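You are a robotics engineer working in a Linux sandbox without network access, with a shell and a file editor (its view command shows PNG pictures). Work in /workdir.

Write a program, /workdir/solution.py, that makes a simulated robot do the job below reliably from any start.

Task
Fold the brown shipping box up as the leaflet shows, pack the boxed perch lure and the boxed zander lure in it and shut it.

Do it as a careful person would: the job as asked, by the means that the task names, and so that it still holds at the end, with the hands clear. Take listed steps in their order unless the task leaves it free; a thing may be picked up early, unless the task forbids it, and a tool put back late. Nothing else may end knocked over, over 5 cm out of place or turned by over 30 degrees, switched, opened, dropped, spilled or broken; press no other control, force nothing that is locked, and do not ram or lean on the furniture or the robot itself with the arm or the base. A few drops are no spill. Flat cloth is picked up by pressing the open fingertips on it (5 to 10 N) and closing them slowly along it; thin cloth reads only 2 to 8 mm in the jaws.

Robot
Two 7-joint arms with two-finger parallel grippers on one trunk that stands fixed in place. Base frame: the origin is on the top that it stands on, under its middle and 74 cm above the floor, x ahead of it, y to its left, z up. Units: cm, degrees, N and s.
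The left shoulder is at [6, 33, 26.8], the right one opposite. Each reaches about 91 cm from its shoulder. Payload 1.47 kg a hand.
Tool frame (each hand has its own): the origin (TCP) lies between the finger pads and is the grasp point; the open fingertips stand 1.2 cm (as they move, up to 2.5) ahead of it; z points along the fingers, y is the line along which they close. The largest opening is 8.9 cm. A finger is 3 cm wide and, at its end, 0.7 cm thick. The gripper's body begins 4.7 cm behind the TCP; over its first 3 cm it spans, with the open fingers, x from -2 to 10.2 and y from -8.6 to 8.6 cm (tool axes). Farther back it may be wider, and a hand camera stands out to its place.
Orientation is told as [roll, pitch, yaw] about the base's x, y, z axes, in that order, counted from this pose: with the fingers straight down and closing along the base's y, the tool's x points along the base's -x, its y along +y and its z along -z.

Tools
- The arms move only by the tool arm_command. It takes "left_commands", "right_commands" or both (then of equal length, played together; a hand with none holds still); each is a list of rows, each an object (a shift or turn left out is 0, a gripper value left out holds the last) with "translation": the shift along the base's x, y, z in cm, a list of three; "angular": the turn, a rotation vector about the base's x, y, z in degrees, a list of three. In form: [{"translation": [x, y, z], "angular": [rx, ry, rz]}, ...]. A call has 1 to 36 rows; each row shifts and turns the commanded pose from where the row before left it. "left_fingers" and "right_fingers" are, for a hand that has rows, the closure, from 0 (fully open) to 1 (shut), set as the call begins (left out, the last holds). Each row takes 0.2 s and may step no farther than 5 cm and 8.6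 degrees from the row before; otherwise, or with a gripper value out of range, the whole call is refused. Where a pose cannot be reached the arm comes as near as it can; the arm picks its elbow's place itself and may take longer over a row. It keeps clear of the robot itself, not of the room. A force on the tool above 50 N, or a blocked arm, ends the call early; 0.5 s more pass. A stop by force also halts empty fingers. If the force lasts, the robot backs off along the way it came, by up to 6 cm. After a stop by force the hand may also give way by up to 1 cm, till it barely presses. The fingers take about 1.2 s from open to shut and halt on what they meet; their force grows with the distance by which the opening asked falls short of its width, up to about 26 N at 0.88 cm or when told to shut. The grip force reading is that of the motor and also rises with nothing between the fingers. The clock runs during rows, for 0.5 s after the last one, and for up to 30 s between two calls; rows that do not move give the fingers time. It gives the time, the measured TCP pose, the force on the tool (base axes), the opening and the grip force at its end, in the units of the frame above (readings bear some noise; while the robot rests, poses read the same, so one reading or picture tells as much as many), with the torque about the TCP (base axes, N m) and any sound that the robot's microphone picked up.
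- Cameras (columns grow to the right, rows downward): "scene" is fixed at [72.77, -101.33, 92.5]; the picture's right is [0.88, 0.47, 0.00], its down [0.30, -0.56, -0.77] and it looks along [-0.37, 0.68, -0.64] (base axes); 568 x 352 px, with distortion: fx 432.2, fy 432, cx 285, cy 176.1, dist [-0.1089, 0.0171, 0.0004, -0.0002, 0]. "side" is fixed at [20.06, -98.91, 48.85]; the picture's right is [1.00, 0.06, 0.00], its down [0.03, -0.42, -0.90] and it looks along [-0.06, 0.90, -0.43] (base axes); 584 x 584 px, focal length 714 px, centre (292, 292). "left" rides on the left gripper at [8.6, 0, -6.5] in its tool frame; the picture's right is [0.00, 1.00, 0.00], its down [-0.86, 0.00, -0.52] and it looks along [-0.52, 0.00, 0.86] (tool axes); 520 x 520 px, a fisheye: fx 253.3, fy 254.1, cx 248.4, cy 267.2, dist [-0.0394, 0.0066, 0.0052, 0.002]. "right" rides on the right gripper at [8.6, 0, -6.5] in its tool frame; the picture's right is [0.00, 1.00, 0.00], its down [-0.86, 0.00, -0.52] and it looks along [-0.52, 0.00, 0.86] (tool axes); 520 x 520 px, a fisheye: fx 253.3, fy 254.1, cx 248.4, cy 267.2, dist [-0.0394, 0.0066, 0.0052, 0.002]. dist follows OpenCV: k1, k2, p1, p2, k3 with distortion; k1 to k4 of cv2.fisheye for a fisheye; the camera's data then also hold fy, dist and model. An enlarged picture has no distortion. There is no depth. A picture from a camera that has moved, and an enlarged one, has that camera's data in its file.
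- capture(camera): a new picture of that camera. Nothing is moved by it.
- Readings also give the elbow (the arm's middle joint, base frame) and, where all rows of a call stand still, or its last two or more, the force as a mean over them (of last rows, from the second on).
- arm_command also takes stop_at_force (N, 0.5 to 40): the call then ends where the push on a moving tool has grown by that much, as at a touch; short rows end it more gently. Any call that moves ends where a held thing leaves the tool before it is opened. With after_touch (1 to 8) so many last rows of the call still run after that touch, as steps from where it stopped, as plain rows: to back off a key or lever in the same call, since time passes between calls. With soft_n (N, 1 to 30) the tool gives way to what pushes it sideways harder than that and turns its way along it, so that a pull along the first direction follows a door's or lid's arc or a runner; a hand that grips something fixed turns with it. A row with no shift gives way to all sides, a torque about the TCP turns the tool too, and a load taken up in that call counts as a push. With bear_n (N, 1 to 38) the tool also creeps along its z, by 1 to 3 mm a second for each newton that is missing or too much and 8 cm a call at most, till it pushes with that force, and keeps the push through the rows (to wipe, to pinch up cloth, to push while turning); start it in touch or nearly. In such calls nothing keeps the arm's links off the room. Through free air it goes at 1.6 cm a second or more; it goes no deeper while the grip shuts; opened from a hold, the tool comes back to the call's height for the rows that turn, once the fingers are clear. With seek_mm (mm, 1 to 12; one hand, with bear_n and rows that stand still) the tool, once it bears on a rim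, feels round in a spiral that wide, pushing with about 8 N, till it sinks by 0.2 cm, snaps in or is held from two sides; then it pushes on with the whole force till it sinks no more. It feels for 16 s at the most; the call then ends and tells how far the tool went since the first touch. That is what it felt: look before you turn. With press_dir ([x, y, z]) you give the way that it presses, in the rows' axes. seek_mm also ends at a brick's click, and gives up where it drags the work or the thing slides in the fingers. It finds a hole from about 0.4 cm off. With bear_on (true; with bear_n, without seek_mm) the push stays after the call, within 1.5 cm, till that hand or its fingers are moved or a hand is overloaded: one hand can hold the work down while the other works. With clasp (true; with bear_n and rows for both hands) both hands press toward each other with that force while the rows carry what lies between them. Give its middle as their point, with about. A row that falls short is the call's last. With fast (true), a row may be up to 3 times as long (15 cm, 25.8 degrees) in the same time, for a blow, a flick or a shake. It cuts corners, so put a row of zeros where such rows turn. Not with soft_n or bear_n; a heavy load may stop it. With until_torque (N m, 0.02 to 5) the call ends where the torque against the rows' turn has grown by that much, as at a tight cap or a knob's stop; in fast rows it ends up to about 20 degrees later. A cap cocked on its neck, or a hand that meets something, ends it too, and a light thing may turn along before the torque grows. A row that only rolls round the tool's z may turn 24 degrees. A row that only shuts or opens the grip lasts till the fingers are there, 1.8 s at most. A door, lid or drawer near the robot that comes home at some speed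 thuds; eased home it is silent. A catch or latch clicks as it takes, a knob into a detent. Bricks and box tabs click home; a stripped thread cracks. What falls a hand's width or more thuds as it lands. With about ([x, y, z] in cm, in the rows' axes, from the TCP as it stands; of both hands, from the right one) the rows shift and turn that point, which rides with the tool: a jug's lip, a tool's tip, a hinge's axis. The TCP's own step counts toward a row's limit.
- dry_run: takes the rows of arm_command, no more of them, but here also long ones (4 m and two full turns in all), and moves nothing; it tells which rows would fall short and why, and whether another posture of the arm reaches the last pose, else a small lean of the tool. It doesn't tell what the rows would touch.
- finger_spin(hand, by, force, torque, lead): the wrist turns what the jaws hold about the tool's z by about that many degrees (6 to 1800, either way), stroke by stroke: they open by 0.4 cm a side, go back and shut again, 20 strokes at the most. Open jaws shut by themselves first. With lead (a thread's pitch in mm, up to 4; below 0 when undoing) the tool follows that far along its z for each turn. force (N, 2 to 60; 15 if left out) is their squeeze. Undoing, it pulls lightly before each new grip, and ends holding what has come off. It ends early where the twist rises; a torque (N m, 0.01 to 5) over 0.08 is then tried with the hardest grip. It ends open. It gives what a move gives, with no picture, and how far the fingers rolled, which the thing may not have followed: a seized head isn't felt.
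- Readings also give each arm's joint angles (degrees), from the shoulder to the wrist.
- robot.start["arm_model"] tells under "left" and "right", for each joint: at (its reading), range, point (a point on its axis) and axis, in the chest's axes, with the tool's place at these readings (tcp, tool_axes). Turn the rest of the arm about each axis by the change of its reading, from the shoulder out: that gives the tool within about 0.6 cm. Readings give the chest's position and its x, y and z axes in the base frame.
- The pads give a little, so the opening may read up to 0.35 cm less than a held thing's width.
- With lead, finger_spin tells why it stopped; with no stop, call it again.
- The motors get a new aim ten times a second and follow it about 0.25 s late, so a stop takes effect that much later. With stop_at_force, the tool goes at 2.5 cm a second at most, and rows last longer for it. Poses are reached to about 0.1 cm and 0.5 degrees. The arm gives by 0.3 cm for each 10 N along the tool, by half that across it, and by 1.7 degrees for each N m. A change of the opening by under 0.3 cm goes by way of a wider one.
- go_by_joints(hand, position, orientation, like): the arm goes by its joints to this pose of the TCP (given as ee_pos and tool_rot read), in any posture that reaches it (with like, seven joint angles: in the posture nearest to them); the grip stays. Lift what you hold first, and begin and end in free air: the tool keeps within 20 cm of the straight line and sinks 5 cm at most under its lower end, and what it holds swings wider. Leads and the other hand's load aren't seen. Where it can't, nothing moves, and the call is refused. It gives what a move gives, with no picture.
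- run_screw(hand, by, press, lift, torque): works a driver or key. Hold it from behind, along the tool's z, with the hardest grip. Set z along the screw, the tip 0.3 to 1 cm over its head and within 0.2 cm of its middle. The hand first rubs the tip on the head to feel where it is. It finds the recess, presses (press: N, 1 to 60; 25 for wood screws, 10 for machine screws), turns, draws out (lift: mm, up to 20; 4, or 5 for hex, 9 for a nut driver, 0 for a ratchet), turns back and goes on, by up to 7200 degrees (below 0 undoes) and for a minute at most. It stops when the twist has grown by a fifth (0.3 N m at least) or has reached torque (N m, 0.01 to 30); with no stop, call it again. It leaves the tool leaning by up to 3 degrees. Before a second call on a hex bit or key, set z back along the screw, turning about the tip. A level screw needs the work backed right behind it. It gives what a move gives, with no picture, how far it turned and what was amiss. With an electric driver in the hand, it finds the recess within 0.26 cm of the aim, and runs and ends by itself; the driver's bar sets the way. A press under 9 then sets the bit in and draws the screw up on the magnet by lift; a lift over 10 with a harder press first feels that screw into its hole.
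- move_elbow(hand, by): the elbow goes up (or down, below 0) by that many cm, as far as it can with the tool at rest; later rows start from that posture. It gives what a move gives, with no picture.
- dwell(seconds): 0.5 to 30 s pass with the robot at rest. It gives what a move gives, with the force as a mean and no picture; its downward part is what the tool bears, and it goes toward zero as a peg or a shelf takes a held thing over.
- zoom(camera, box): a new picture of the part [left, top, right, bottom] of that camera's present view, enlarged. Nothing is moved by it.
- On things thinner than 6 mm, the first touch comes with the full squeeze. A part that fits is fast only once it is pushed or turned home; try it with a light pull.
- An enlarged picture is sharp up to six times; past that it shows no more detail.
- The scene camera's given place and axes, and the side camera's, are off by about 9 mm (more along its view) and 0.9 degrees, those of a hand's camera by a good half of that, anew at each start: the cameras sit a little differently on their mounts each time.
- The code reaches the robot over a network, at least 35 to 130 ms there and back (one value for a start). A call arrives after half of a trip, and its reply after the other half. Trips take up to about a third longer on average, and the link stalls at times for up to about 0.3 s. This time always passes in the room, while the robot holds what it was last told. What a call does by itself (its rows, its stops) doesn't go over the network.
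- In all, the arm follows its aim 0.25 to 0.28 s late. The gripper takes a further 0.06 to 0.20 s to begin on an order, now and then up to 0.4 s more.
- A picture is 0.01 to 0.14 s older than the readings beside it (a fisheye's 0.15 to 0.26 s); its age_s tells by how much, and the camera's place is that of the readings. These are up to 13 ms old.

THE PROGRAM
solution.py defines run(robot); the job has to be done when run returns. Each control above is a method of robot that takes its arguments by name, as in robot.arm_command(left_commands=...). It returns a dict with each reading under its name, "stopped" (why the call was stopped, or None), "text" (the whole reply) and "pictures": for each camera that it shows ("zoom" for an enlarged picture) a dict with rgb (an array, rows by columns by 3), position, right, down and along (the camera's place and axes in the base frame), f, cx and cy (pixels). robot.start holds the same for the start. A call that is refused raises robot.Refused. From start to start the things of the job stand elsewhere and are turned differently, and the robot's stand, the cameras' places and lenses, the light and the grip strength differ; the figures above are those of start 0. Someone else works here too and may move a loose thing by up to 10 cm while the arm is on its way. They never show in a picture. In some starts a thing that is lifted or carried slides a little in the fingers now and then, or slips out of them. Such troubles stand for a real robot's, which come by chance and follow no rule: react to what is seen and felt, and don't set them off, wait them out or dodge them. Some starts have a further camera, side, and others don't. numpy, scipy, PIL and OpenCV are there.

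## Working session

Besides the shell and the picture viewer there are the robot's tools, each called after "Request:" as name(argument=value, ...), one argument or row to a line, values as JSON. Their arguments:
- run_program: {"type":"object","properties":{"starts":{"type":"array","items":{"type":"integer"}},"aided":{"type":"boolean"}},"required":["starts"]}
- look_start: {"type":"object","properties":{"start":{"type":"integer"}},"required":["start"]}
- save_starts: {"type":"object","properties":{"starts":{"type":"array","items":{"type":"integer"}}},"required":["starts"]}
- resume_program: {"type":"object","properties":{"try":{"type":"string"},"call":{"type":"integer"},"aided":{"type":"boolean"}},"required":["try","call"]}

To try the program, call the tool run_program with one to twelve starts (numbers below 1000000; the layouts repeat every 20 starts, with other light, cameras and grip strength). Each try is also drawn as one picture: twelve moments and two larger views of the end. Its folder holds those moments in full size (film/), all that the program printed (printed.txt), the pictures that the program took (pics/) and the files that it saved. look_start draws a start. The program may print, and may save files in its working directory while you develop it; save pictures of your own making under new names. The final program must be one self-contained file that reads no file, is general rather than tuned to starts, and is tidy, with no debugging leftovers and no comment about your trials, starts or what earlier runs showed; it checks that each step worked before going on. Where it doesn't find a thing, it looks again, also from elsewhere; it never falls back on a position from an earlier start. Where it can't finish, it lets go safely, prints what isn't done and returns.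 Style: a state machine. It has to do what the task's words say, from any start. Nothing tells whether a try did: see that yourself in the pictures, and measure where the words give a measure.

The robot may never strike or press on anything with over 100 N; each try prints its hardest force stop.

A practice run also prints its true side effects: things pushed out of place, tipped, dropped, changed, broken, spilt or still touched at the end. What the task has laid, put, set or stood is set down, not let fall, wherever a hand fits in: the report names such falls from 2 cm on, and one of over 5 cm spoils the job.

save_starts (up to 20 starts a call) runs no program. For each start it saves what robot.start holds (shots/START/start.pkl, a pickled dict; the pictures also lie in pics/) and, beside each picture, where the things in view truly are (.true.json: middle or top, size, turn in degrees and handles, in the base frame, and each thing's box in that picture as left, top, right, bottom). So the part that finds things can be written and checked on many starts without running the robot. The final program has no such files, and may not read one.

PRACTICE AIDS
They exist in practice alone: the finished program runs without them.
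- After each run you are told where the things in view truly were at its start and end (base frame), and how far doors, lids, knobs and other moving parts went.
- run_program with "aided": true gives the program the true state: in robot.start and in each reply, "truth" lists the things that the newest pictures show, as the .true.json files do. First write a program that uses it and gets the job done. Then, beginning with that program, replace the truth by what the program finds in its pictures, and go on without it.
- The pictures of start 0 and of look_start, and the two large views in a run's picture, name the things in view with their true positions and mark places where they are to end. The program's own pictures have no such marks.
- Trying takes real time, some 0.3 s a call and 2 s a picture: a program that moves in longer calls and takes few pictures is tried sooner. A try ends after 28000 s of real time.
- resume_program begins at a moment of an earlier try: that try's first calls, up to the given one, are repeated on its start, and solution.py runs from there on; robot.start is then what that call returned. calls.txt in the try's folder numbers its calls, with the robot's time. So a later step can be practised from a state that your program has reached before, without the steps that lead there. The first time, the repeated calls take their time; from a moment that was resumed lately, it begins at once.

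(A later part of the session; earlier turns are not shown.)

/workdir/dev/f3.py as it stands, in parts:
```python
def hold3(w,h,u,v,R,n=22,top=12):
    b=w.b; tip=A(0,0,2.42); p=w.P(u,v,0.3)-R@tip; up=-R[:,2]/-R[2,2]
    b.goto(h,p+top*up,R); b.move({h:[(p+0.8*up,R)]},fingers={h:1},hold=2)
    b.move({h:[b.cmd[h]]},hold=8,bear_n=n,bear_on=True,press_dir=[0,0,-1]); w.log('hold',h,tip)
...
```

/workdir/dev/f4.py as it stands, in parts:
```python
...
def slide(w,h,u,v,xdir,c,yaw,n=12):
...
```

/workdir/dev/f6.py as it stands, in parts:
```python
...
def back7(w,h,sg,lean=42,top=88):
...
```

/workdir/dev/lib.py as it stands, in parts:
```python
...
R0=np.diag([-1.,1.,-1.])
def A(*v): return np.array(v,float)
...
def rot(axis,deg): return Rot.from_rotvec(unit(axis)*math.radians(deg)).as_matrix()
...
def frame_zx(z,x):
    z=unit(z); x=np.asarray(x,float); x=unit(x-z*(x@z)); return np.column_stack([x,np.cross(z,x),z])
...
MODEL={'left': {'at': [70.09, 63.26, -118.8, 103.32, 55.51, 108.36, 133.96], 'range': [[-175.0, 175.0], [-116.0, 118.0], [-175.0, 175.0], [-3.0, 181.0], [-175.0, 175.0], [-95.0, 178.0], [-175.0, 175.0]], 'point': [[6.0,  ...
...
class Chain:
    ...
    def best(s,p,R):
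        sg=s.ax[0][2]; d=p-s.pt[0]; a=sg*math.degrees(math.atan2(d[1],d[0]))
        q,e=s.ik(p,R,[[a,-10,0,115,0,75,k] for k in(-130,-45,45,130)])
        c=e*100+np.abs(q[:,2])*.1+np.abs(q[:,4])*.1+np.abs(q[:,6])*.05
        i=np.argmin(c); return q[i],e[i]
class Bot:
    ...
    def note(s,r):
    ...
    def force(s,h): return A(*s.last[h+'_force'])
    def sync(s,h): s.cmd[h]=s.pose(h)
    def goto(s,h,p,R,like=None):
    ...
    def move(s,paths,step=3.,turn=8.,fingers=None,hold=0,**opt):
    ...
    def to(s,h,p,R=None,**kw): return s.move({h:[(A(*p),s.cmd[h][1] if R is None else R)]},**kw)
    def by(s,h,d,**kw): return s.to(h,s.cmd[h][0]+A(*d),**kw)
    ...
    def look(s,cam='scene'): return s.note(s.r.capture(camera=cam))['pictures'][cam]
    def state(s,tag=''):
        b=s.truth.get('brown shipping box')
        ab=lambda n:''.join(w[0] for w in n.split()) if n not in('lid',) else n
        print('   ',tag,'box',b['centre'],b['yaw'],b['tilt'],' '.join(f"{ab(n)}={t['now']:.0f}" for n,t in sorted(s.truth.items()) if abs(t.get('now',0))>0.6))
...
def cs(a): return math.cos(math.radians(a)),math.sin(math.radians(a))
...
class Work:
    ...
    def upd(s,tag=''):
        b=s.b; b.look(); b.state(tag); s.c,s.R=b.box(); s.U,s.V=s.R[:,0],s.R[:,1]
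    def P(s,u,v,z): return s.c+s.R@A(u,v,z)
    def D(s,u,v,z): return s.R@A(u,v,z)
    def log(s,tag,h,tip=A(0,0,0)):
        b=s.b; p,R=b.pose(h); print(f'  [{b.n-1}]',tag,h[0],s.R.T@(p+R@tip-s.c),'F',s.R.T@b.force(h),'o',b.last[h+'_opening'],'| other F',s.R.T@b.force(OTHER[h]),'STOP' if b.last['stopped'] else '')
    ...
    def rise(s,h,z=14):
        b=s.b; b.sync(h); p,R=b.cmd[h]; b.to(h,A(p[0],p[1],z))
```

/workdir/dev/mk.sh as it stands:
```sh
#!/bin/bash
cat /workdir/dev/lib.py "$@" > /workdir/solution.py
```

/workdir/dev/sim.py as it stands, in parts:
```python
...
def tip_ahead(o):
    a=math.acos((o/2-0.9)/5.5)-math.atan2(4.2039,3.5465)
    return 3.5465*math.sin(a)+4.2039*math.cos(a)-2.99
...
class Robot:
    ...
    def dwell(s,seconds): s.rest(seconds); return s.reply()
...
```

```bash
cd /workdir; cat >> dev/f6.py <<'EOF'
def shut7(w,h,g,s=5,lean=35,ug=5,u1=2,u2=-4,rest=70):
    b=w.b; O=w.V
    Rg=rot(w.U,lean)@frame_zx(-Z,-w.V); tg=A(-0.55,0,2.42); pg=w.P(ug,-6.8,6.4)-Rg@tg
    b.goto(g,pg+8*Z,Rg); b.move({g:[(pg+0.6*Z,Rg)]},fingers={g:1},hold=4)
    b.move({g:[b.cmd[g]]},hold=8,bear_n=20,bear_on=True,press_dir=[0,0,-1]); w.log('hold',g,tg)
    R=frame_zx(-Z,O); tip=A(-1.55,0,2.42); rear=A(1.55,0,2.42)
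    def st(t,tp=tip): w.log(t,h,tp); b.look(); b.state()
    def at(bw,lid,lean,s=s,u=u1,gap=0.15):
        t=bw+lid; Q=rot(np.cross(Z,O),lean)@R
        return w.P(u,6.65+6.1*cs(bw)[0]+s*cs(t)[0]+gap*cs(t)[1],0.15+6.1*cs(bw)[1]+s*cs(t)[1]-gap*cs(t)[0])-Q@tip,Q
    def fl(lid,f,t,gap=0.15):
        a=90+lid; c=a+f
        return w.P(u2,6.65+12.25*cs(a)[0]+t*cs(c)[0]+gap*cs(c)[1],6.25+12.25*cs(a)[1]+t*cs(c)[1]-gap*cs(c)[0])-R@rear,R
    p,Q=at(28,0,42,14); b.goto(h,p+10*Z+3*O,Q); b.move({h:[at(28,0,42,14),at(30,0,42,10.5)]},step=2,hold=1,fingers={h:1})
    b.move({h:[at(45,0,42,10.5),at(55,0,42,9.5),at(65,0,42,7),at(75,1,38,5),at(83,2,33),at(90,3,28)]},step=0.8,hold=2); st('bw90')
    b.move({h:[at(90,a,28-a*0.25) for a in np.linspace(3,50,12)[1:]]},step=0.3,hold=8); st('l50')
    b.move({h:[at(90,50,8,8.5,(u1+u2)/2),at(90,50,0,12.25,u2)]},step=0.8,hold=2); st('apex')
    b.move({h:[fl(50,rest,0),fl(51,rest+3,3.3)]},step=0.6,hold=2); st('roof',rear)
    for seq in(((51,85),(52,95)),((52,105),(53,113)),((58,113),(64,112)),((69,108),(72,104))):
        q=b.move({h:[fl(a,f,3.3) for a,f in seq]},step=0.3,hold=2); st(f'f{seq[-1]}',rear)
        if np.linalg.norm(b.force(h))>14: return
    b.move({h:[(b.cmd[h][0]+w.D(0,-1,0.3),R),(b.cmd[h][0]+w.D(0,-1,7),R)]},step=1); st('off')
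    b.move({h:[(w.P(u2,-3,12)-R@tip,R)]},step=1.5); b.move({h:[(w.P(u2,-3,6.2)-R@tip,R)]},step=0.4,stop_at_force=6); st('press')
    b.note(b.r.dwell(seconds=4)); b.by(h,8*Z,step=0.5); st('free'); b.sync(g); b.by(g,w.D(0,-2,6)); b.note(b.r.dwell(seconds=20)); st('end')
EOF
cat > dev/e21.py <<'EOF'
def run(robot):
    b=Bot(robot); w=Work(b); h='left'
    O=w.V; H=w.P(-2,25,0); R=frame_zx(-Z,O); tip=A(-1.55,0,2.42); r2=3.7
    at=lambda r,z:(H+O*r+Z*z-R@tip,R)
    arc=lambda a:at(r2*cs(a)[0]+0.15*cs(a)[1],0.15+r2*cs(a)[1]-0.15*cs(a)[0])
    b.move({h:[at(2.4,3.8),at(1.3,3.7)]+[arc(a) for a in np.linspace(90,120,5)]},step=0.6)
    b.note(b.r.dwell(seconds=4)); w.log('top',h,tip); b.look(); b.state()
    b.move({h:[arc(a) for a in np.linspace(110,80,3)]+[at(3.5,4),at(3.5,10)]},step=1.5); b.to('left',w.P(-10,30,18)); w.rise('right',14); w.upd('flap')
    hold3(w,'right',3.0,-2.0,rot(w.V,6)@rot(w.U,6)@frame_zx(-Z,-w.V),n=22)
    back7(w,'left',-1); w.rise('right',16); w.upd('back')
    b.goto('left',A(40,38,32),R0)
    slide(w,'right',0,-6.3,-w.U,(36,-2),65,n=9)
    shut7(w,'left','right')
EOF
dev/mk.sh dev/f1.py dev/f2.py dev/f3.py dev/f4.py dev/f5.py dev/f6.py dev/e21.py
cat > /tmp/t.py <<'EOF'
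exec(open('/workdir/dev/lib.py').read())
K={h:Chain(MODEL[h],A(0,0,26.8)) for h in MODEL}
Rb=rot(Z,-25); U,V=Rb[:,0],Rb[:,1]; c=A(36,-2,0)
for lean,u,v,z in((42,2,27.4,19.5),(42,2,21,8.5),(28,2,6.6,11),(0,-4,-8.4,6.4)):
    Q=rot(np.cross(Z,V),lean)@frame_zx(-Z,V); print(K['left'].best(c+U*u+V*v+Z*z-Q@A(-1.55,0,2.42),Q))
Q=rot(U,35)@frame_zx(-Z,-V); print(K['right'].best(c+5*U-V*8.5+Z*8,Q),K['right'].best(c+5*U-V*10.5+Z*16,Q))
for y,cc in((-90,A(19.7,0,0)),(-25,c)):
    Rb=rot(Z,y); print(K['right'].best(cc+Rb@A(0,-6.3,5),frame_zx(-Z,-Rb[:,0])))
EOF
python /tmp/t.py
```

```text
(array([ -8.52,  13.97,   2.05, 108.53,  34.55,  83.87,  46.5 ]), np.float64(1.3995998439226425e-13))
(array([ -1.91,  19.29,   3.75, 120.8 ,  40.95,  65.83,  40.78]), np.float64(2.9641337168389985e-13))
(array([ 25.62,   5.59,   1.28, 131.33,  38.26,  48.97,  64.77]), np.float64(1.1467199712275327e-12))
(array([ 59.29,  10.25,  -0.  , 129.62,  -0.01,  40.11, 124.29]), np.float64(3.398732380077013e-14))
(array([ 35.38,  -7.73,  -0.9 , 158.33,  95.57,  16.91,  58.34]), np.float64(5.302881026800866e-08)) (array([ 41.18, -31.79, -14.02, 167.47,  42.15,  19.88, 105.29]), np.float64(5.707634746763918e-10))
(array([ 77.34,  -3.61,   0.02, 155.83,  -0.  ,  27.77, -12.65]), np.float64(2.7522310567181852e-14))
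(array([  42.76,    2.02,    0.01,  149.03,   -0.01,   28.95, -112.23]), np.float64(2.785143442244607e-14))
```

```bash
cd /workdir; sed -i 's/c=A(36,-2,0)/c=A(38,4,0)/' /tmp/t.py; python /tmp/t.py; sed -i 's/(36,-2),65/(38,4),65/' dev/e21.py; dev/mk.sh dev/f1.py dev/f2.py dev/f3.py dev/f4.py dev/f5.py dev/f6.py dev/e21.py
```

```text
(array([-15.27,  19.62,   2.57, 100.29,  31.14,  88.94,  43.57]), np.float64(1.8199976822993723e-13))
(array([ -9.34,  22.86,   3.86, 115.03,  36.05,  70.61,  38.44]), np.float64(2.399961041551767e-13))
(array([ 17.08,   5.05,   1.01, 131.39,  35.56,  53.02,  58.92]), np.float64(5.006455162454536e-13))
(array([ 52.77,   3.99,  -0.01, 137.88,  -0.01,  38.11, 117.76]), np.float64(3.219244570894938e-14))
(array([ 41.85,   1.2 ,  -0.  , 148.38, 100.08,  13.24,  60.33]), np.float64(1.578564005365864e-07)) (array([ 49.35, -19.2 , -11.31, 158.37,  53.22,  14.55, 103.59]), np.float64(2.4380445194984586e-08))
(array([ 77.34,  -3.61,   0.02, 155.83,  -0.  ,  27.77, -12.65]), np.float64(2.7522310567181852e-14))
(array([  46.83,   10.65,    0.01,  137.36,   -0.01,   31.98, -108.16]), np.float64(2.215546584166633e-14))
```

Request:
resume_program(
  try="029_start15",
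  call=274,
  aided=true,
)

```text
start 15: the program ran to its end; ended at 634 s after 71 calls; force stops 0; side effects: none; picture: runs/037_start15/film.png
truly, at the start (base frame, cm): brown shipping box middle [33.1, 11.2, 0.2], turned 95.0 degrees; boxed perch lure middle [35.6, 51.5, 1.9], turned 107.0 degrees; brown shipping box inside top [33.0, 11.2, 0.3], turned 95.0 degrees; boxed zander lure middle [27.4, 48.9, 1.9], turned 107.0 degrees; brown shipping box left front ear middle [43.4, -0.4, 0.2], turned to -0.0 degrees (shut 90.0, open 0.0); order board middle [28.2, 49.1, 0.6], turned 107.0 degrees; brown shipping box wall top middle [46.2, 12.3, 0.2], turned to -0.0 degrees (shut 90.0, open 0.0); brown shipping box front wall middle [42.8, 12.0, 0.2], turned to -0.0 degrees (shut 90.0, open 0.0); brown shipping box inner wall middle [49.5, 12.6, 0.2], turned to -0.0 degrees (shut 90.0, open 0.0); brown shipping box left side middle [34.2, -1.2, 0.2], turned to -0.0 degrees (shut 90.0, open 0.0); brown shipping box right front ear middle [41.3, 24.4, 0.2], turned to -0.0 degrees (shut 90.0, open 0.0); boxed roach lure middle [19.2, 46.3, 1.9], turned 107.0 degrees; brown shipping box right side middle [32.1, 23.6, 0.2], turned to -0.0 degrees (shut 90.0, open 0.0); brown shipping box left back ear middle [25.0, -2.0, 0.2], turned to 0.0 degrees (shut 90.0, open 0.0); brown shipping box back wall middle [23.4, 10.3, 0.2], turned to -0.0 degrees (shut 90.0, open 0.0); brown shipping box right back ear middle [22.8, 22.8, 0.2], turned to 0.0 degrees (shut 90.0, open 0.0)
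truly, at the end (base frame, cm): brown shipping box middle [38.1, 4.2, 0.2], turned -25.0 degrees; boxed perch lure middle [35.6, 51.5, 1.9], turned 107.0 degrees; brown shipping box inside top [38.2, 4.4, 0.3], turned -25.0 degrees; boxed zander lure middle [27.4, 48.9, 1.9], turned 107.0 degrees; brown shipping box wall top middle [35.4, -1.5, 6.3], turned to 85.1 degrees (shut 90.0, open 0.0); brown shipping box front wall middle [35.3, -1.8, 3.2], turned to 89.6 degrees (shut 90.0, open 0.0); brown shipping box inner wall middle [35.6, -1.2, 3.3], turned to 94.2 degrees (shut 90.0, open 0.0); brown shipping box left side middle [29.6, 8.2, 3.2], turned to 89.7 degrees (shut 90.0, open 0.0); brown shipping box left lid wing middle [35.1, 18.7, 11.1], turned to 90.9 degrees (shut 90.0, open 0.0); brown shipping box right side middle [46.7, 0.3, 3.2], turned to 89.7 degrees (shut 90.0, open 0.0); brown shipping box left back ear middle [35.0, 12.9, 3.2], turned to 86.2 degrees (shut 90.0, open 0.0); brown shipping box lid flap middle [44.1, 17.1, 17.0], turned to 77.7 degrees (shut 90.0, open 0.0); brown shipping box lid middle [43.9, 16.7, 9.9], turned to 23.5 degrees (shut 90.0, open 0.0); brown shipping box back wall middle [41.9, 12.3, 2.2], turned to 42.0 degrees (shut 90.0, open 0.0); brown shipping box right back ear middle [46.7, 7.3, 3.2], turned to 87.9 degrees (shut 90.0, open 0.0); brown shipping box right lid wing middle [51.2, 11.2, 11.1], turned to 92.4 degrees (shut 90.0, open 0.0)
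truly, parts that move: brown shipping box left front ear turns from 90 (shut) to 0 (open) degrees: -0 at the start, -0 to -0 on the way, -0 at the end; brown shipping box wall top turns from 90 (shut) to 0 (open) degrees: -0 at the start, -0 to 85.4 on the way, 85.1 at the end; brown shipping box front wall turns from 90 (shut) to 0 (open) degrees: -0 at the start, -0 to 90.4 on the way, 89.6 at the end; brown shipping box inner wall turns from 90 (shut) to 0 (open) degrees: -0 at the start, -0 to 95.1 on the way, 94.2 at the end; brown shipping box left side turns from 90 (shut) to 0 (open) degrees: -0 at the start, -0 to 89.8 on the way, 89.7 at the end; brown shipping box right front ear turns from 90 (shut) to 0 (open) degrees: -0 at the start, -0 to -0 on the way, -0 at the end; brown shipping box right side turns from 90 (shut) to 0 (open) degrees: -0 at the start, -0 to 89.8 on the way, 89.7 at the end; brown shipping box left back ear turns from 90 (shut) to 0 (open) degrees: 0 at the start, 0 to 90.1 on the way, 86.2 at the end
4 ] o 0.0 | other F [0.09 0.49 0.1 ] 
  [45] bw90 l [ 1.98  6.52 11.31] F [-0.76  0.19 -0.4 ] o 0.01 | other F [-3.06 -6.05 20.9 ] 
     box [38.1, 4.1, 0.2] -26.0 0 bw=90 fw=90 iw=94 lbe=90 llw=91 ls=90 lid=4 lf=77 rbe=90 rlw=92 rs=90 wt=85
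  [47] l50 l [1.98 3.07 9.71] F [1.89 1.14 2.8 ] o 0.01 | other F [-0.93 -3.35 20.6 ] 
     box [38.1, 4.2, 0.2] -25.0 0 bw=90 fw=90 iw=94 lbe=90 llw=91 ls=90 lid=49 lf=77 rbe=90 rlw=92 rs=90 wt=85
  [49] apex l [-4.1  -2.68 14.27] F [-0.09  0.18  0.5 ] o 0.01 | other F [-1.3  -4.64 19.3 ] 
     box [38.1, 4.2, 0.2] -25.0 0 bw=90 fw=90 iw=94 lbe=90 llw=91 ls=90 lid=50 lf=76 rbe=90 rlw=92 rs=90 wt=85
  [51] roof l [-4.08 -5.71 12.15] F [ 0.45  0.44 -0.1 ] o 0.01 | other F [-1.87 -4.14 18.9 ] 
     box [38.1, 4.2, 0.2] -25.0 0 bw=42 fw=90 iw=94 lbe=86 llw=91 ls=90 lid=24 lf=78 rbe=88 rlw=92 rs=90 wt=85
  [53] f(52, 95) l [-4.04 -4.89 11.13] F [0.49 0.13 0.3 ] o 0.01 | other F [-1.48 -4.95 18.6 ] 
     box [38.1, 4.2, 0.2] -25.0 0 bw=42 fw=90 iw=94 lbe=86 llw=91 ls=90 lid=24 lf=78 rbe=88 rlw=92 rs=90 wt=85
  [55] f(53, 113) l [-4.07 -4.06 10.45] F [1.03 0.17 0.8 ] o 0.01 | other F [-1.51 -3.74 19.8 ] 
     box [38.1, 4.2, 0.2] -25.0 0 bw=42 fw=90 iw=94 lbe=86 llw=91 ls=90 lid=24 lf=78 rbe=88 rlw=92 rs=90 wt=85
  [57] f(64, 112) l [-4.06 -4.76  8.37] F [-0.13  0.72  0.2 ] o 0.01 | other F [ 0.05 -3.76 19.7 ] 
     box [38.1, 4.2, 0.2] -25.0 0 bw=42 fw=90 iw=94 lbe=86 llw=91 ls=90 lid=24 lf=78 rbe=88 rlw=92 rs=90 wt=85
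  [59] f(72, 104) l [-4.14 -5.42  6.79] F [0.05 0.58 0.1 ] o 0.01 | other F [-0.84 -3.97 18.9 ] 
     box [38.1, 4.2, 0.2] -25.0 0 bw=42 fw=90 iw=94 lbe=86 llw=91 ls=90 lid=24 lf=78 rbe=88 rlw=92 rs=90 wt=85
  [61] off l [-4.04 -9.48 13.79] F [-0.99 -0.26 -0.2 ] o 0.01 | other F [-0.98 -3.7  18.8 ] 
     box [38.1, 4.2, 0.2] -25.0 0 bw=42 fw=90 iw=94 lbe=86 llw=91 ls=90 lid=24 lf=78 rbe=88 rlw=92 rs=90 wt=85
  [64] press l [-4.16 -2.98  6.17] F [-1.12  0.23 -0.7 ] o 0.01 | other F [-0.88 -3.43 17.8 ] 
     box [38.1, 4.2, 0.2] -25.0 0 bw=42 fw=90 iw=94 lbe=86 llw=91 ls=90 lid=24 lf=78 rbe=88 rlw=92 rs=90 wt=85
  [67] free l [-4.08 -3.01 14.16] F [0.55 1.16 0.6 ] o 0.01 | other F [-0.71 -3.79 21.3 ] 
     box [38.1, 4.2, 0.2] -25.0 0 bw=42 fw=90 iw=94 lbe=86 llw=91 ls=90 lid=24 lf=78 rbe=88 rlw=92 rs=90 wt=85
  [70] end l [-4.08 -3.01 14.16] F [-0.35  0.5   0.1 ] o 0.01 | other F [-0.49  0.54 -0.6 ] 
     box [38.1, 4.2, 0.2] -25.0 0 bw=42 fw=90 iw=94 lbe=86 llw=91 ls=90 lid=24 lf=78 rbe=88 rlw=92 rs=90 wt=85
```

```bash
cd /workdir; head -3 runs/037_start15/printed.txt | cut -c1-140; cat > dev/e22.py <<'EOF'
def run(robot):
    b=Bot(robot); w=Work(b); h='left'; g='right'; O=w.V; u=2; rest=77
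    R=frame_zx(-Z,O); tip=A(-1.55,0,2.42); Rg=rot(w.U,15)@frame_zx(-Z,-w.V)
    def st(t): w.log(t,h,tip); w.log(t,g,tip); b.look(); b.state()
    def at(lid,s=4,gap=0.15):
        t=90+lid; Q=rot(np.cross(Z,O),max(0,15.5-(lid-50)*0.8))@R
        return w.P(u,6.65+s*cs(t)[0]+gap*cs(t)[1],6.25+s*cs(t)[1]-gap*cs(t)[0])-Q@tip,Q
    G=lambda v,z:(w.P(u,v,z)-Rg@tip,Rg)
    def fl(lid,f,t,gap=0.15):
        a=90+lid; c=a+f
        return G(6.65+12.25*cs(a)[0]+t*cs(c)[0]+gap*cs(c)[1],6.25+12.25*cs(a)[1]+t*cs(c)[1]-gap*cs(c)[0])
    b.move({h:[at(50)]},step=0.3); b.sync(g); p,Q=b.cmd[g]
    b.move({g:[(p+w.D(0,0,0.7),Q),(p+w.D(0,-2,1),Q),(p+w.D(0,-4,1.5),Q)],h:[at(51),at(55),at(59)]},step=1,hold=2); st('left')
    b.move({g:[G(-10,13),fl(59,rest-15,4.3,1.5),fl(59,rest,4.3)]},step=1.5,turn=5,hold=2); st('on')
    for seq in(((59,88,4.2),(59,98,4.0),(59,110,3.7)),((62,110,3.6),(66,109,3.4)),((70,106,3.1),(74,102,2.7))):
        b.move({h:[at(a) for a,f,t in seq],g:[fl(*x) for x in seq]},step=0.3,hold=2); st(f'{seq[-1]}')
        if max(np.linalg.norm(b.force(k)) for k in(h,g))>16: return
    b.move({g:[(b.cmd[g][0]+w.D(0,-1.5,0.3),Rg),(b.cmd[g][0]+w.D(0,-4,7),Rg)]},step=1); st('away')
    b.move({h:[at(76,7)]},step=0.6); st('s7')
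    b.move({h:[at(92,7)]},step=0.3,stop_at_force=6); st('press')
    b.note(b.r.dwell(seconds=4)); b.by(h,8*Z,step=0.5); st('free'); b.note(b.r.dwell(seconds=25)); st('end')
EOF
dev/mk.sh dev/e22.py
```

```text
     box [19.7, 0.0, 0.2] -90.0 0 fw=90 iw=94 lbe=86 llw=93 ls=90 lf=44 rbe=88 rlw=93 rs=90 wt=85
  [3] top l [-1.63 22.43  2.9 ] F [-0.3  0.6  0.6] o 0.01 | other F [ 7.9 -4.3 29.1] 
     box [19.7, 0.0, 0.2] -90.0 0 fw=90 iw=94 lbe=86 llw=93 ls=90 lf=136 rbe=88 rlw=93 rs=90 wt=85
```

Request:
resume_program(
  try="037_start15",
  call=322,
  aided=true,
)

```text
start 15: the program ran to its end; ended at 593 s after 12 calls; force stops 0; side effects: lure box roll is still touched; lure box lid is still touched; lure box flap is still touched; picture: runs/038_start15/film.png
truly, at the start (base frame, cm): brown shipping box middle [33.1, 11.2, 0.2], turned 95.0 degrees; boxed perch lure middle [35.6, 51.5, 1.9], turned 107.0 degrees; brown shipping box inside top [33.0, 11.2, 0.3], turned 95.0 degrees; boxed zander lure middle [27.4, 48.9, 1.9], turned 107.0 degrees; brown shipping box left front ear middle [43.4, -0.4, 0.2], turned to -0.0 degrees (shut 90.0, open 0.0); order board middle [28.2, 49.1, 0.6], turned 107.0 degrees; brown shipping box wall top middle [46.2, 12.3, 0.2], turned to -0.0 degrees (shut 90.0, open 0.0); brown shipping box front wall middle [42.8, 12.0, 0.2], turned to -0.0 degrees (shut 90.0, open 0.0); brown shipping box inner wall middle [49.5, 12.6, 0.2], turned to -0.0 degrees (shut 90.0, open 0.0); brown shipping box left side middle [34.2, -1.2, 0.2], turned to -0.0 degrees (shut 90.0, open 0.0); brown shipping box right front ear middle [41.3, 24.4, 0.2], turned to -0.0 degrees (shut 90.0, open 0.0); boxed roach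 lure middle [19.2, 46.3, 1.9], turned 107.0 degrees; brown shipping box right side middle [32.1, 23.6, 0.2], turned to -0.0 degrees (shut 90.0, open 0.0); brown shipping box left back ear middle [25.0, -2.0, 0.2], turned to 0.0 degrees (shut 90.0, open 0.0); brown shipping box back wall middle [23.4, 10.3, 0.2], turned to -0.0 degrees (shut 90.0, open 0.0); brown shipping box right back ear middle [22.8, 22.8, 0.2], turned to 0.0 degrees (shut 90.0, open 0.0)
truly, at the end (base frame, cm): brown shipping box middle [37.6, 3.2, 0.2], turned -27.0 degrees; boxed perch lure middle [35.6, 51.5, 1.9], turned 107.0 degrees; brown shipping box inside top [37.7, 3.3, 0.3], turned -27.0 degrees; boxed zander lure middle [27.4, 48.9, 1.9], turned 107.0 degrees; brown shipping box lid flap middle [35.8, -0.4, 9.7], turned to 121.1 degrees (shut 90.0, open 0.0); brown shipping box wall top middle [34.8, -2.5, 6.3], turned to 85.1 degrees (shut 90.0, open 0.0); brown shipping box lid middle [38.2, 4.3, 9.3], turned to 59.9 degrees (shut 90.0, open 0.0); brown shipping box inner wall middle [35.0, -2.1, 3.3], turned to 94.2 degrees (shut 90.0, open 0.0); brown shipping box front wall middle [34.6, -2.8, 3.2], turned to 89.6 degrees (shut 90.0, open 0.0); brown shipping box back wall middle [40.6, 9.1, 3.2], turned to 90.4 degrees (shut 90.0, open 0.0); brown shipping box right back ear middle [46.3, 5.9, 3.2], turned to 90.0 degrees (shut 90.0, open 0.0); brown shipping box right lid wing middle [45.5, -0.9, 7.5], turned to 92.4 degrees (shut 90.0, open 0.0); brown shipping box left back ear middle [34.7, 11.7, 3.2], turned to 90.0 degrees (shut 90.0, open 0.0); brown shipping box right side middle [46.0, -1.0, 3.2], turned to 89.7 degrees (shut 90.0, open 0.0); brown shipping box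 left lid wing middle [29.6, 7.1, 7.5], turned to 90.9 degrees (shut 90.0, open 0.0); brown shipping box left side middle [29.2, 7.4, 3.2], turned to 89.7 degrees (shut 90.0, open 0.0)
truly, parts that move: brown shipping box left front ear turns from 90 (shut) to 0 (open) degrees: -0 at the start, -0 to -0 on the way, -0 at the end; brown shipping box wall top turns from 90 (shut) to 0 (open) degrees: -0 at the start, -0 to 85.4 on the way, 85.1 at the end; brown shipping box front wall turns from 90 (shut) to 0 (open) degrees: -0 at the start, -0 to 90.4 on the way, 89.6 at the end; brown shipping box inner wall turns from 90 (shut) to 0 (open) degrees: -0 at the start, -0 to 95.1 on the way, 94.2 at the end; brown shipping box left side turns from 90 (shut) to 0 (open) degrees: -0 at the start, -0 to 89.8 on the way, 89.7 at the end; brown shipping box right front ear turns from 90 (shut) to 0 (open) degrees: -0 at the start, -0 to -0 on the way, -0 at the end; brown shipping box right side turns from 90 (shut) to 0 (open) degrees: -0 at the start, -0 to 89.8 on the way, 89.7 at the end; brown shipping box left back ear turns from 90 (shut) to 0 (open) degrees: 0 at the start, 0 to 90.1 on the way, 90 at the end
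     box [38.1, 4.2, 0.2] -25.0 0 bw=90 fw=90 iw=94 lbe=90 llw=91 ls=90 lid=49 lf=77 rbe=90 rlw=92 rs=90 wt=85
  [3] left l [2.02 3.22 8.49] F [-0.73  1.09  3.2 ] o 0.01 | other F [-0.13  0.27 -0.6 ] 
  [3] left r [  5.04 -10.25   7.23] F [-0.13  0.27 -0.6 ] o 0.01 | other F [-0.73  1.09  3.2 ] 
     box [37.6, 3.4, 0.2] -26.0 0 bw=90 fw=90 iw=94 lbe=90 llw=91 ls=90 lid=49 lf=77 rbe=90 rlw=92 rs=90 wt=85
  [5] on l [2.03 3.25 8.52] F [-0.9   1.46  4.3 ] o 0.01 | other F [-0.19 -0.53  0.3 ] 
  [5] on r [ 1.91 -7.16  8.63] F [-0.19 -0.53  0.3 ] o 0.01 | other F [-0.9   1.46  4.3 ] 
     box [37.6, 3.4, 0.2] -26.0 0 bw=90 fw=90 iw=94 lbe=90 llw=91 ls=90 lid=48 lf=79 rbe=90 rlw=92 rs=90 wt=85
  [7] (59, 110, 3.7) l [2.06 3.39 8.67] F [-1.91  3.63  9.4 ] o 0.01 | other F [ 0.92 -2.22  0.4 ] 
  [7] (59, 110, 3.7) r [ 1.88 -4.96  8.  ] F [ 0.92 -2.22  0.4 ] o 0.01 | other F [-1.91  3.63  9.4 ] 
     box [37.6, 3.4, 0.2] -26.0 0 bw=90 fw=90 iw=94 lbe=90 llw=91 ls=90 lid=44 lf=107 rbe=90 rlw=92 rs=90 wt=85
  [9] (66, 109, 3.4) l [2.19 3.11 8.4 ] F [-1.3   3.26  9.8 ] o 0.01 | other F [-1.46 -2.56  2.7 ] 
  [9] (66, 109, 3.4) r [ 1.81 -5.17  7.04] F [-1.46 -2.56  2.7 ] o 0.01 | other F [-1.3   3.26  9.8 ] 
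     box [37.6, 3.2, 0.2] -27.0 0 bw=90 fw=90 iw=94 lbe=90 llw=91 ls=90 lid=49 lf=110 rbe=90 rlw=92 rs=90 wt=85
  [11] (74, 102, 2.7) l [2.19 2.81 7.87] F [-0.71  3.42  8.  ] o 0.01 | other F [-5.62  0.47 16.7 ] 
  [11] (74, 102, 2.7) r [ 1.81 -5.19  7.03] F [-5.62  0.47 16.7 ] o 0.01 | other F [-0.71  3.42  8.  ] 
     box [37.6, 3.2, 0.2] -27.0 0 bw=90 fw=90 iw=94 lbe=90 llw=91 ls=90 lid=60 lf=121 rbe=90 rlw=92 rs=90 wt=85
```

```bash
cd /workdir; grep -n "slid\|hold r" runs/037_start15/printed.txt | cut -c1-100; sed -n '305,316p' runs/037_start15/calls.txt | tr '\n' ';'
cat >> dev/f6.py <<'EOF'
def shut8(w,h,g,u=0,rest=77,s=3.8):
    b=w.b; O=w.V; R=frame_zx(-Z,O); tip=A(-1.55,0,2.42); og=3.0; tg=A(-1.55,0,tip_ahead(og))
    def st(t): w.log(t,h,tip); w.log(t,g,tg); b.look(); b.state()
    def G(v,z,lean):
        Q=rot(w.U,lean)@frame_zx(-Z,-w.V); return w.P(u,v,z)-Q@tg,Q
    def at(bw,lid,lean,s=s,gap=0.15):
        t=bw+lid; Q=rot(np.cross(Z,O),lean)@R
        return w.P(u,6.65+6.1*cs(bw)[0]+s*cs(t)[0]+gap*cs(t)[1],0.15+6.1*cs(bw)[1]+s*cs(t)[1]-gap*cs(t)[0])-Q@tip,Q
    def fl(lid,f,t,lean=5,gap=0.15):
        a=90+lid; c=a+f
        return G(6.65+12.25*cs(a)[0]+t*cs(c)[0]+gap*cs(c)[1],6.25+12.25*cs(a)[1]+t*cs(c)[1]-gap*cs(c)[0],lean)
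    b.goto(g,*G(-8.5,12,25)); b.move({g:[G(-7.5,4.8,25),G(-6.85,4.8,25)]},fingers={g:1-og/8.9},step=1)
    p,Q=at(28,0,42,14); b.goto(h,p+10*Z+3*O,Q); b.move({h:[at(28,0,42,14),at(30,0,42,10.5)]},step=2,hold=1,fingers={h:1})
    b.move({h:[at(45,0,42,10.5),at(55,0,42,9.5),at(65,0,42,7),at(75,1,38,4.5),at(83,2,33),at(90,3,28)]},step=0.8,hold=2); st('bw90')
    ln=lambda a:max(0,28-a*0.4)
    b.move({h:[at(90,a,ln(a)) for a in np.linspace(3,24,8)[1:]]},step=0.3,hold=2); st('l24')
    b.move({h:[at(90,a,ln(a)) for a in np.linspace(24,60,10)[1:]]},step=0.3,hold=8); st('l60')
    b.move({g:[G(-10,5.5,22),G(-10,11,12),fl(60,rest-15,4.2,gap=1.2),fl(60,rest,4.2)]},step=1.5,turn=5,hold=2); st('on')
    for seq in(((60,88,4.1),(60,98,3.9),(60,110,3.7)),((63,110,3.5),(66,109,3.3)),((70,106,3.0),(73,103,2.7))):
        b.move({h:[at(90,a,ln(a)) for a,f,t in seq],g:[fl(*x) for x in seq]},step=0.3,hold=2); st(f'{seq[-1]}')
        if max(np.linalg.norm(b.force(k)) for k in(h,g))>18: return
    b.move({h:[at(90,77,0)]},step=0.2); st('l77')
    Rg=b.cmd[g][1]; b.move({g:[(b.cmd[g][0]+w.D(0,-1.5,0.3),Rg),(b.cmd[g][0]+w.D(0,-3,7),Rg)]},step=1); st('away')
    b.move({h:[at(90,77,0,8)]},step=0.6); st('s8')
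    b.move({h:[at(90,92,0,8)]},step=0.3,stop_at_force=6); st('press')
    b.note(b.r.dwell(seconds=4)); b.by(h,8*Z,step=0.5); st('free'); b.note(b.r.dwell(seconds=25)); st('end')
EOF
cat > dev/e23.py <<'EOF'
def run(robot):
    b=Bot(robot); w=Work(b); shut8(w,'left','right')
EOF
dev/mk.sh dev/f6.py dev/e23.py
```

```text
5:  [11] hold r [ 2.84 -2.15  0.41] F [ 8.2  1.6 21.4] o 0.01 | other F [ 0.3  0.3 -0.2] 
20:  [36] slid r [ 1.68 15.49  4.94] F [-0.01  0.4   0.4 ] o 0.98 | other F [-0.01  0.4  -0.3 ] 
21:    slid box [38.0, 4.0, 0.2] -26.0 0 bw=38 fw=90 iw=94 lbe=86 llw=91 ls=90 lid=-1 lf=77 rbe=88 r
22:  [42] hold r [ 5.16 -6.62  6.21] F [-2.54 -3.46 19.4 ] o 0.0 | other F [0.09 0.49 0.1 ] 
305 535.7 s go_by_joints;306 538.3 s go_by_joints;307 539.9 s arm_command;308 541.1 s arm_command;309 543.6 s arm_command;310 548.1 s arm_command;311 550.1 s arm_command;312 551.6 s arm_command;313 551.6 s capture;314 556.6 s go_by_joints;315 558.6 s arm_command;316 561.0 s arm_command;
```

```bash
cd /workdir; ls dev; wc -l dev/*.py
```

```text
e1.py
e10.py
e11.py
e12.py
e13.py
e14.py
e15.py
e16.py
e17.py
e18.py
e19.py
e2.py
e20.py
e21.py
e22.py
e23.py
e3.py
e4.py
e5.py
e6.py
e7.py
e8.py
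e9.py
f1.py
f2.py
f3.py
f4.py
f5.py
f6.py
kin.py
lay.py
lib.py
mk.sh
sim.py
t1.py
t2.py
t3.py
vis0.py
   18 dev/e1.py
    2 dev/e10.py
   15 dev/e11.py
    5 dev/e12.py
   13 dev/e13.py
   10 dev/e14.py
   12 dev/e15.py
   11 dev/e16.py
    4 dev/e17.py
    5 dev/e18.py
   21 dev/e19.py
   22 dev/e2.py
   13 dev/e20.py
   13 dev/e21.py
   21 dev/e22.py
    2 dev/e23.py
   21 dev/e3.py
   24 dev/e4.py
   28 dev/e5.py
   23 dev/e6.py
   16 dev/e7.py
   23 dev/e8.py
   22 dev/e9.py
   38 dev/f1.py
   67 dev/f2.py
   36 dev/f3.py
   30 dev/f4.py
   35 dev/f5.py
  101 dev/f6.py
   35 dev/kin.py
   28 dev/lay.py
  143 dev/lib.py
  165 dev/sim.py
    9 dev/t1.py
    8 dev/t2.py
    8 dev/t3.py
   21 dev/vis0.py
 1068 total
```

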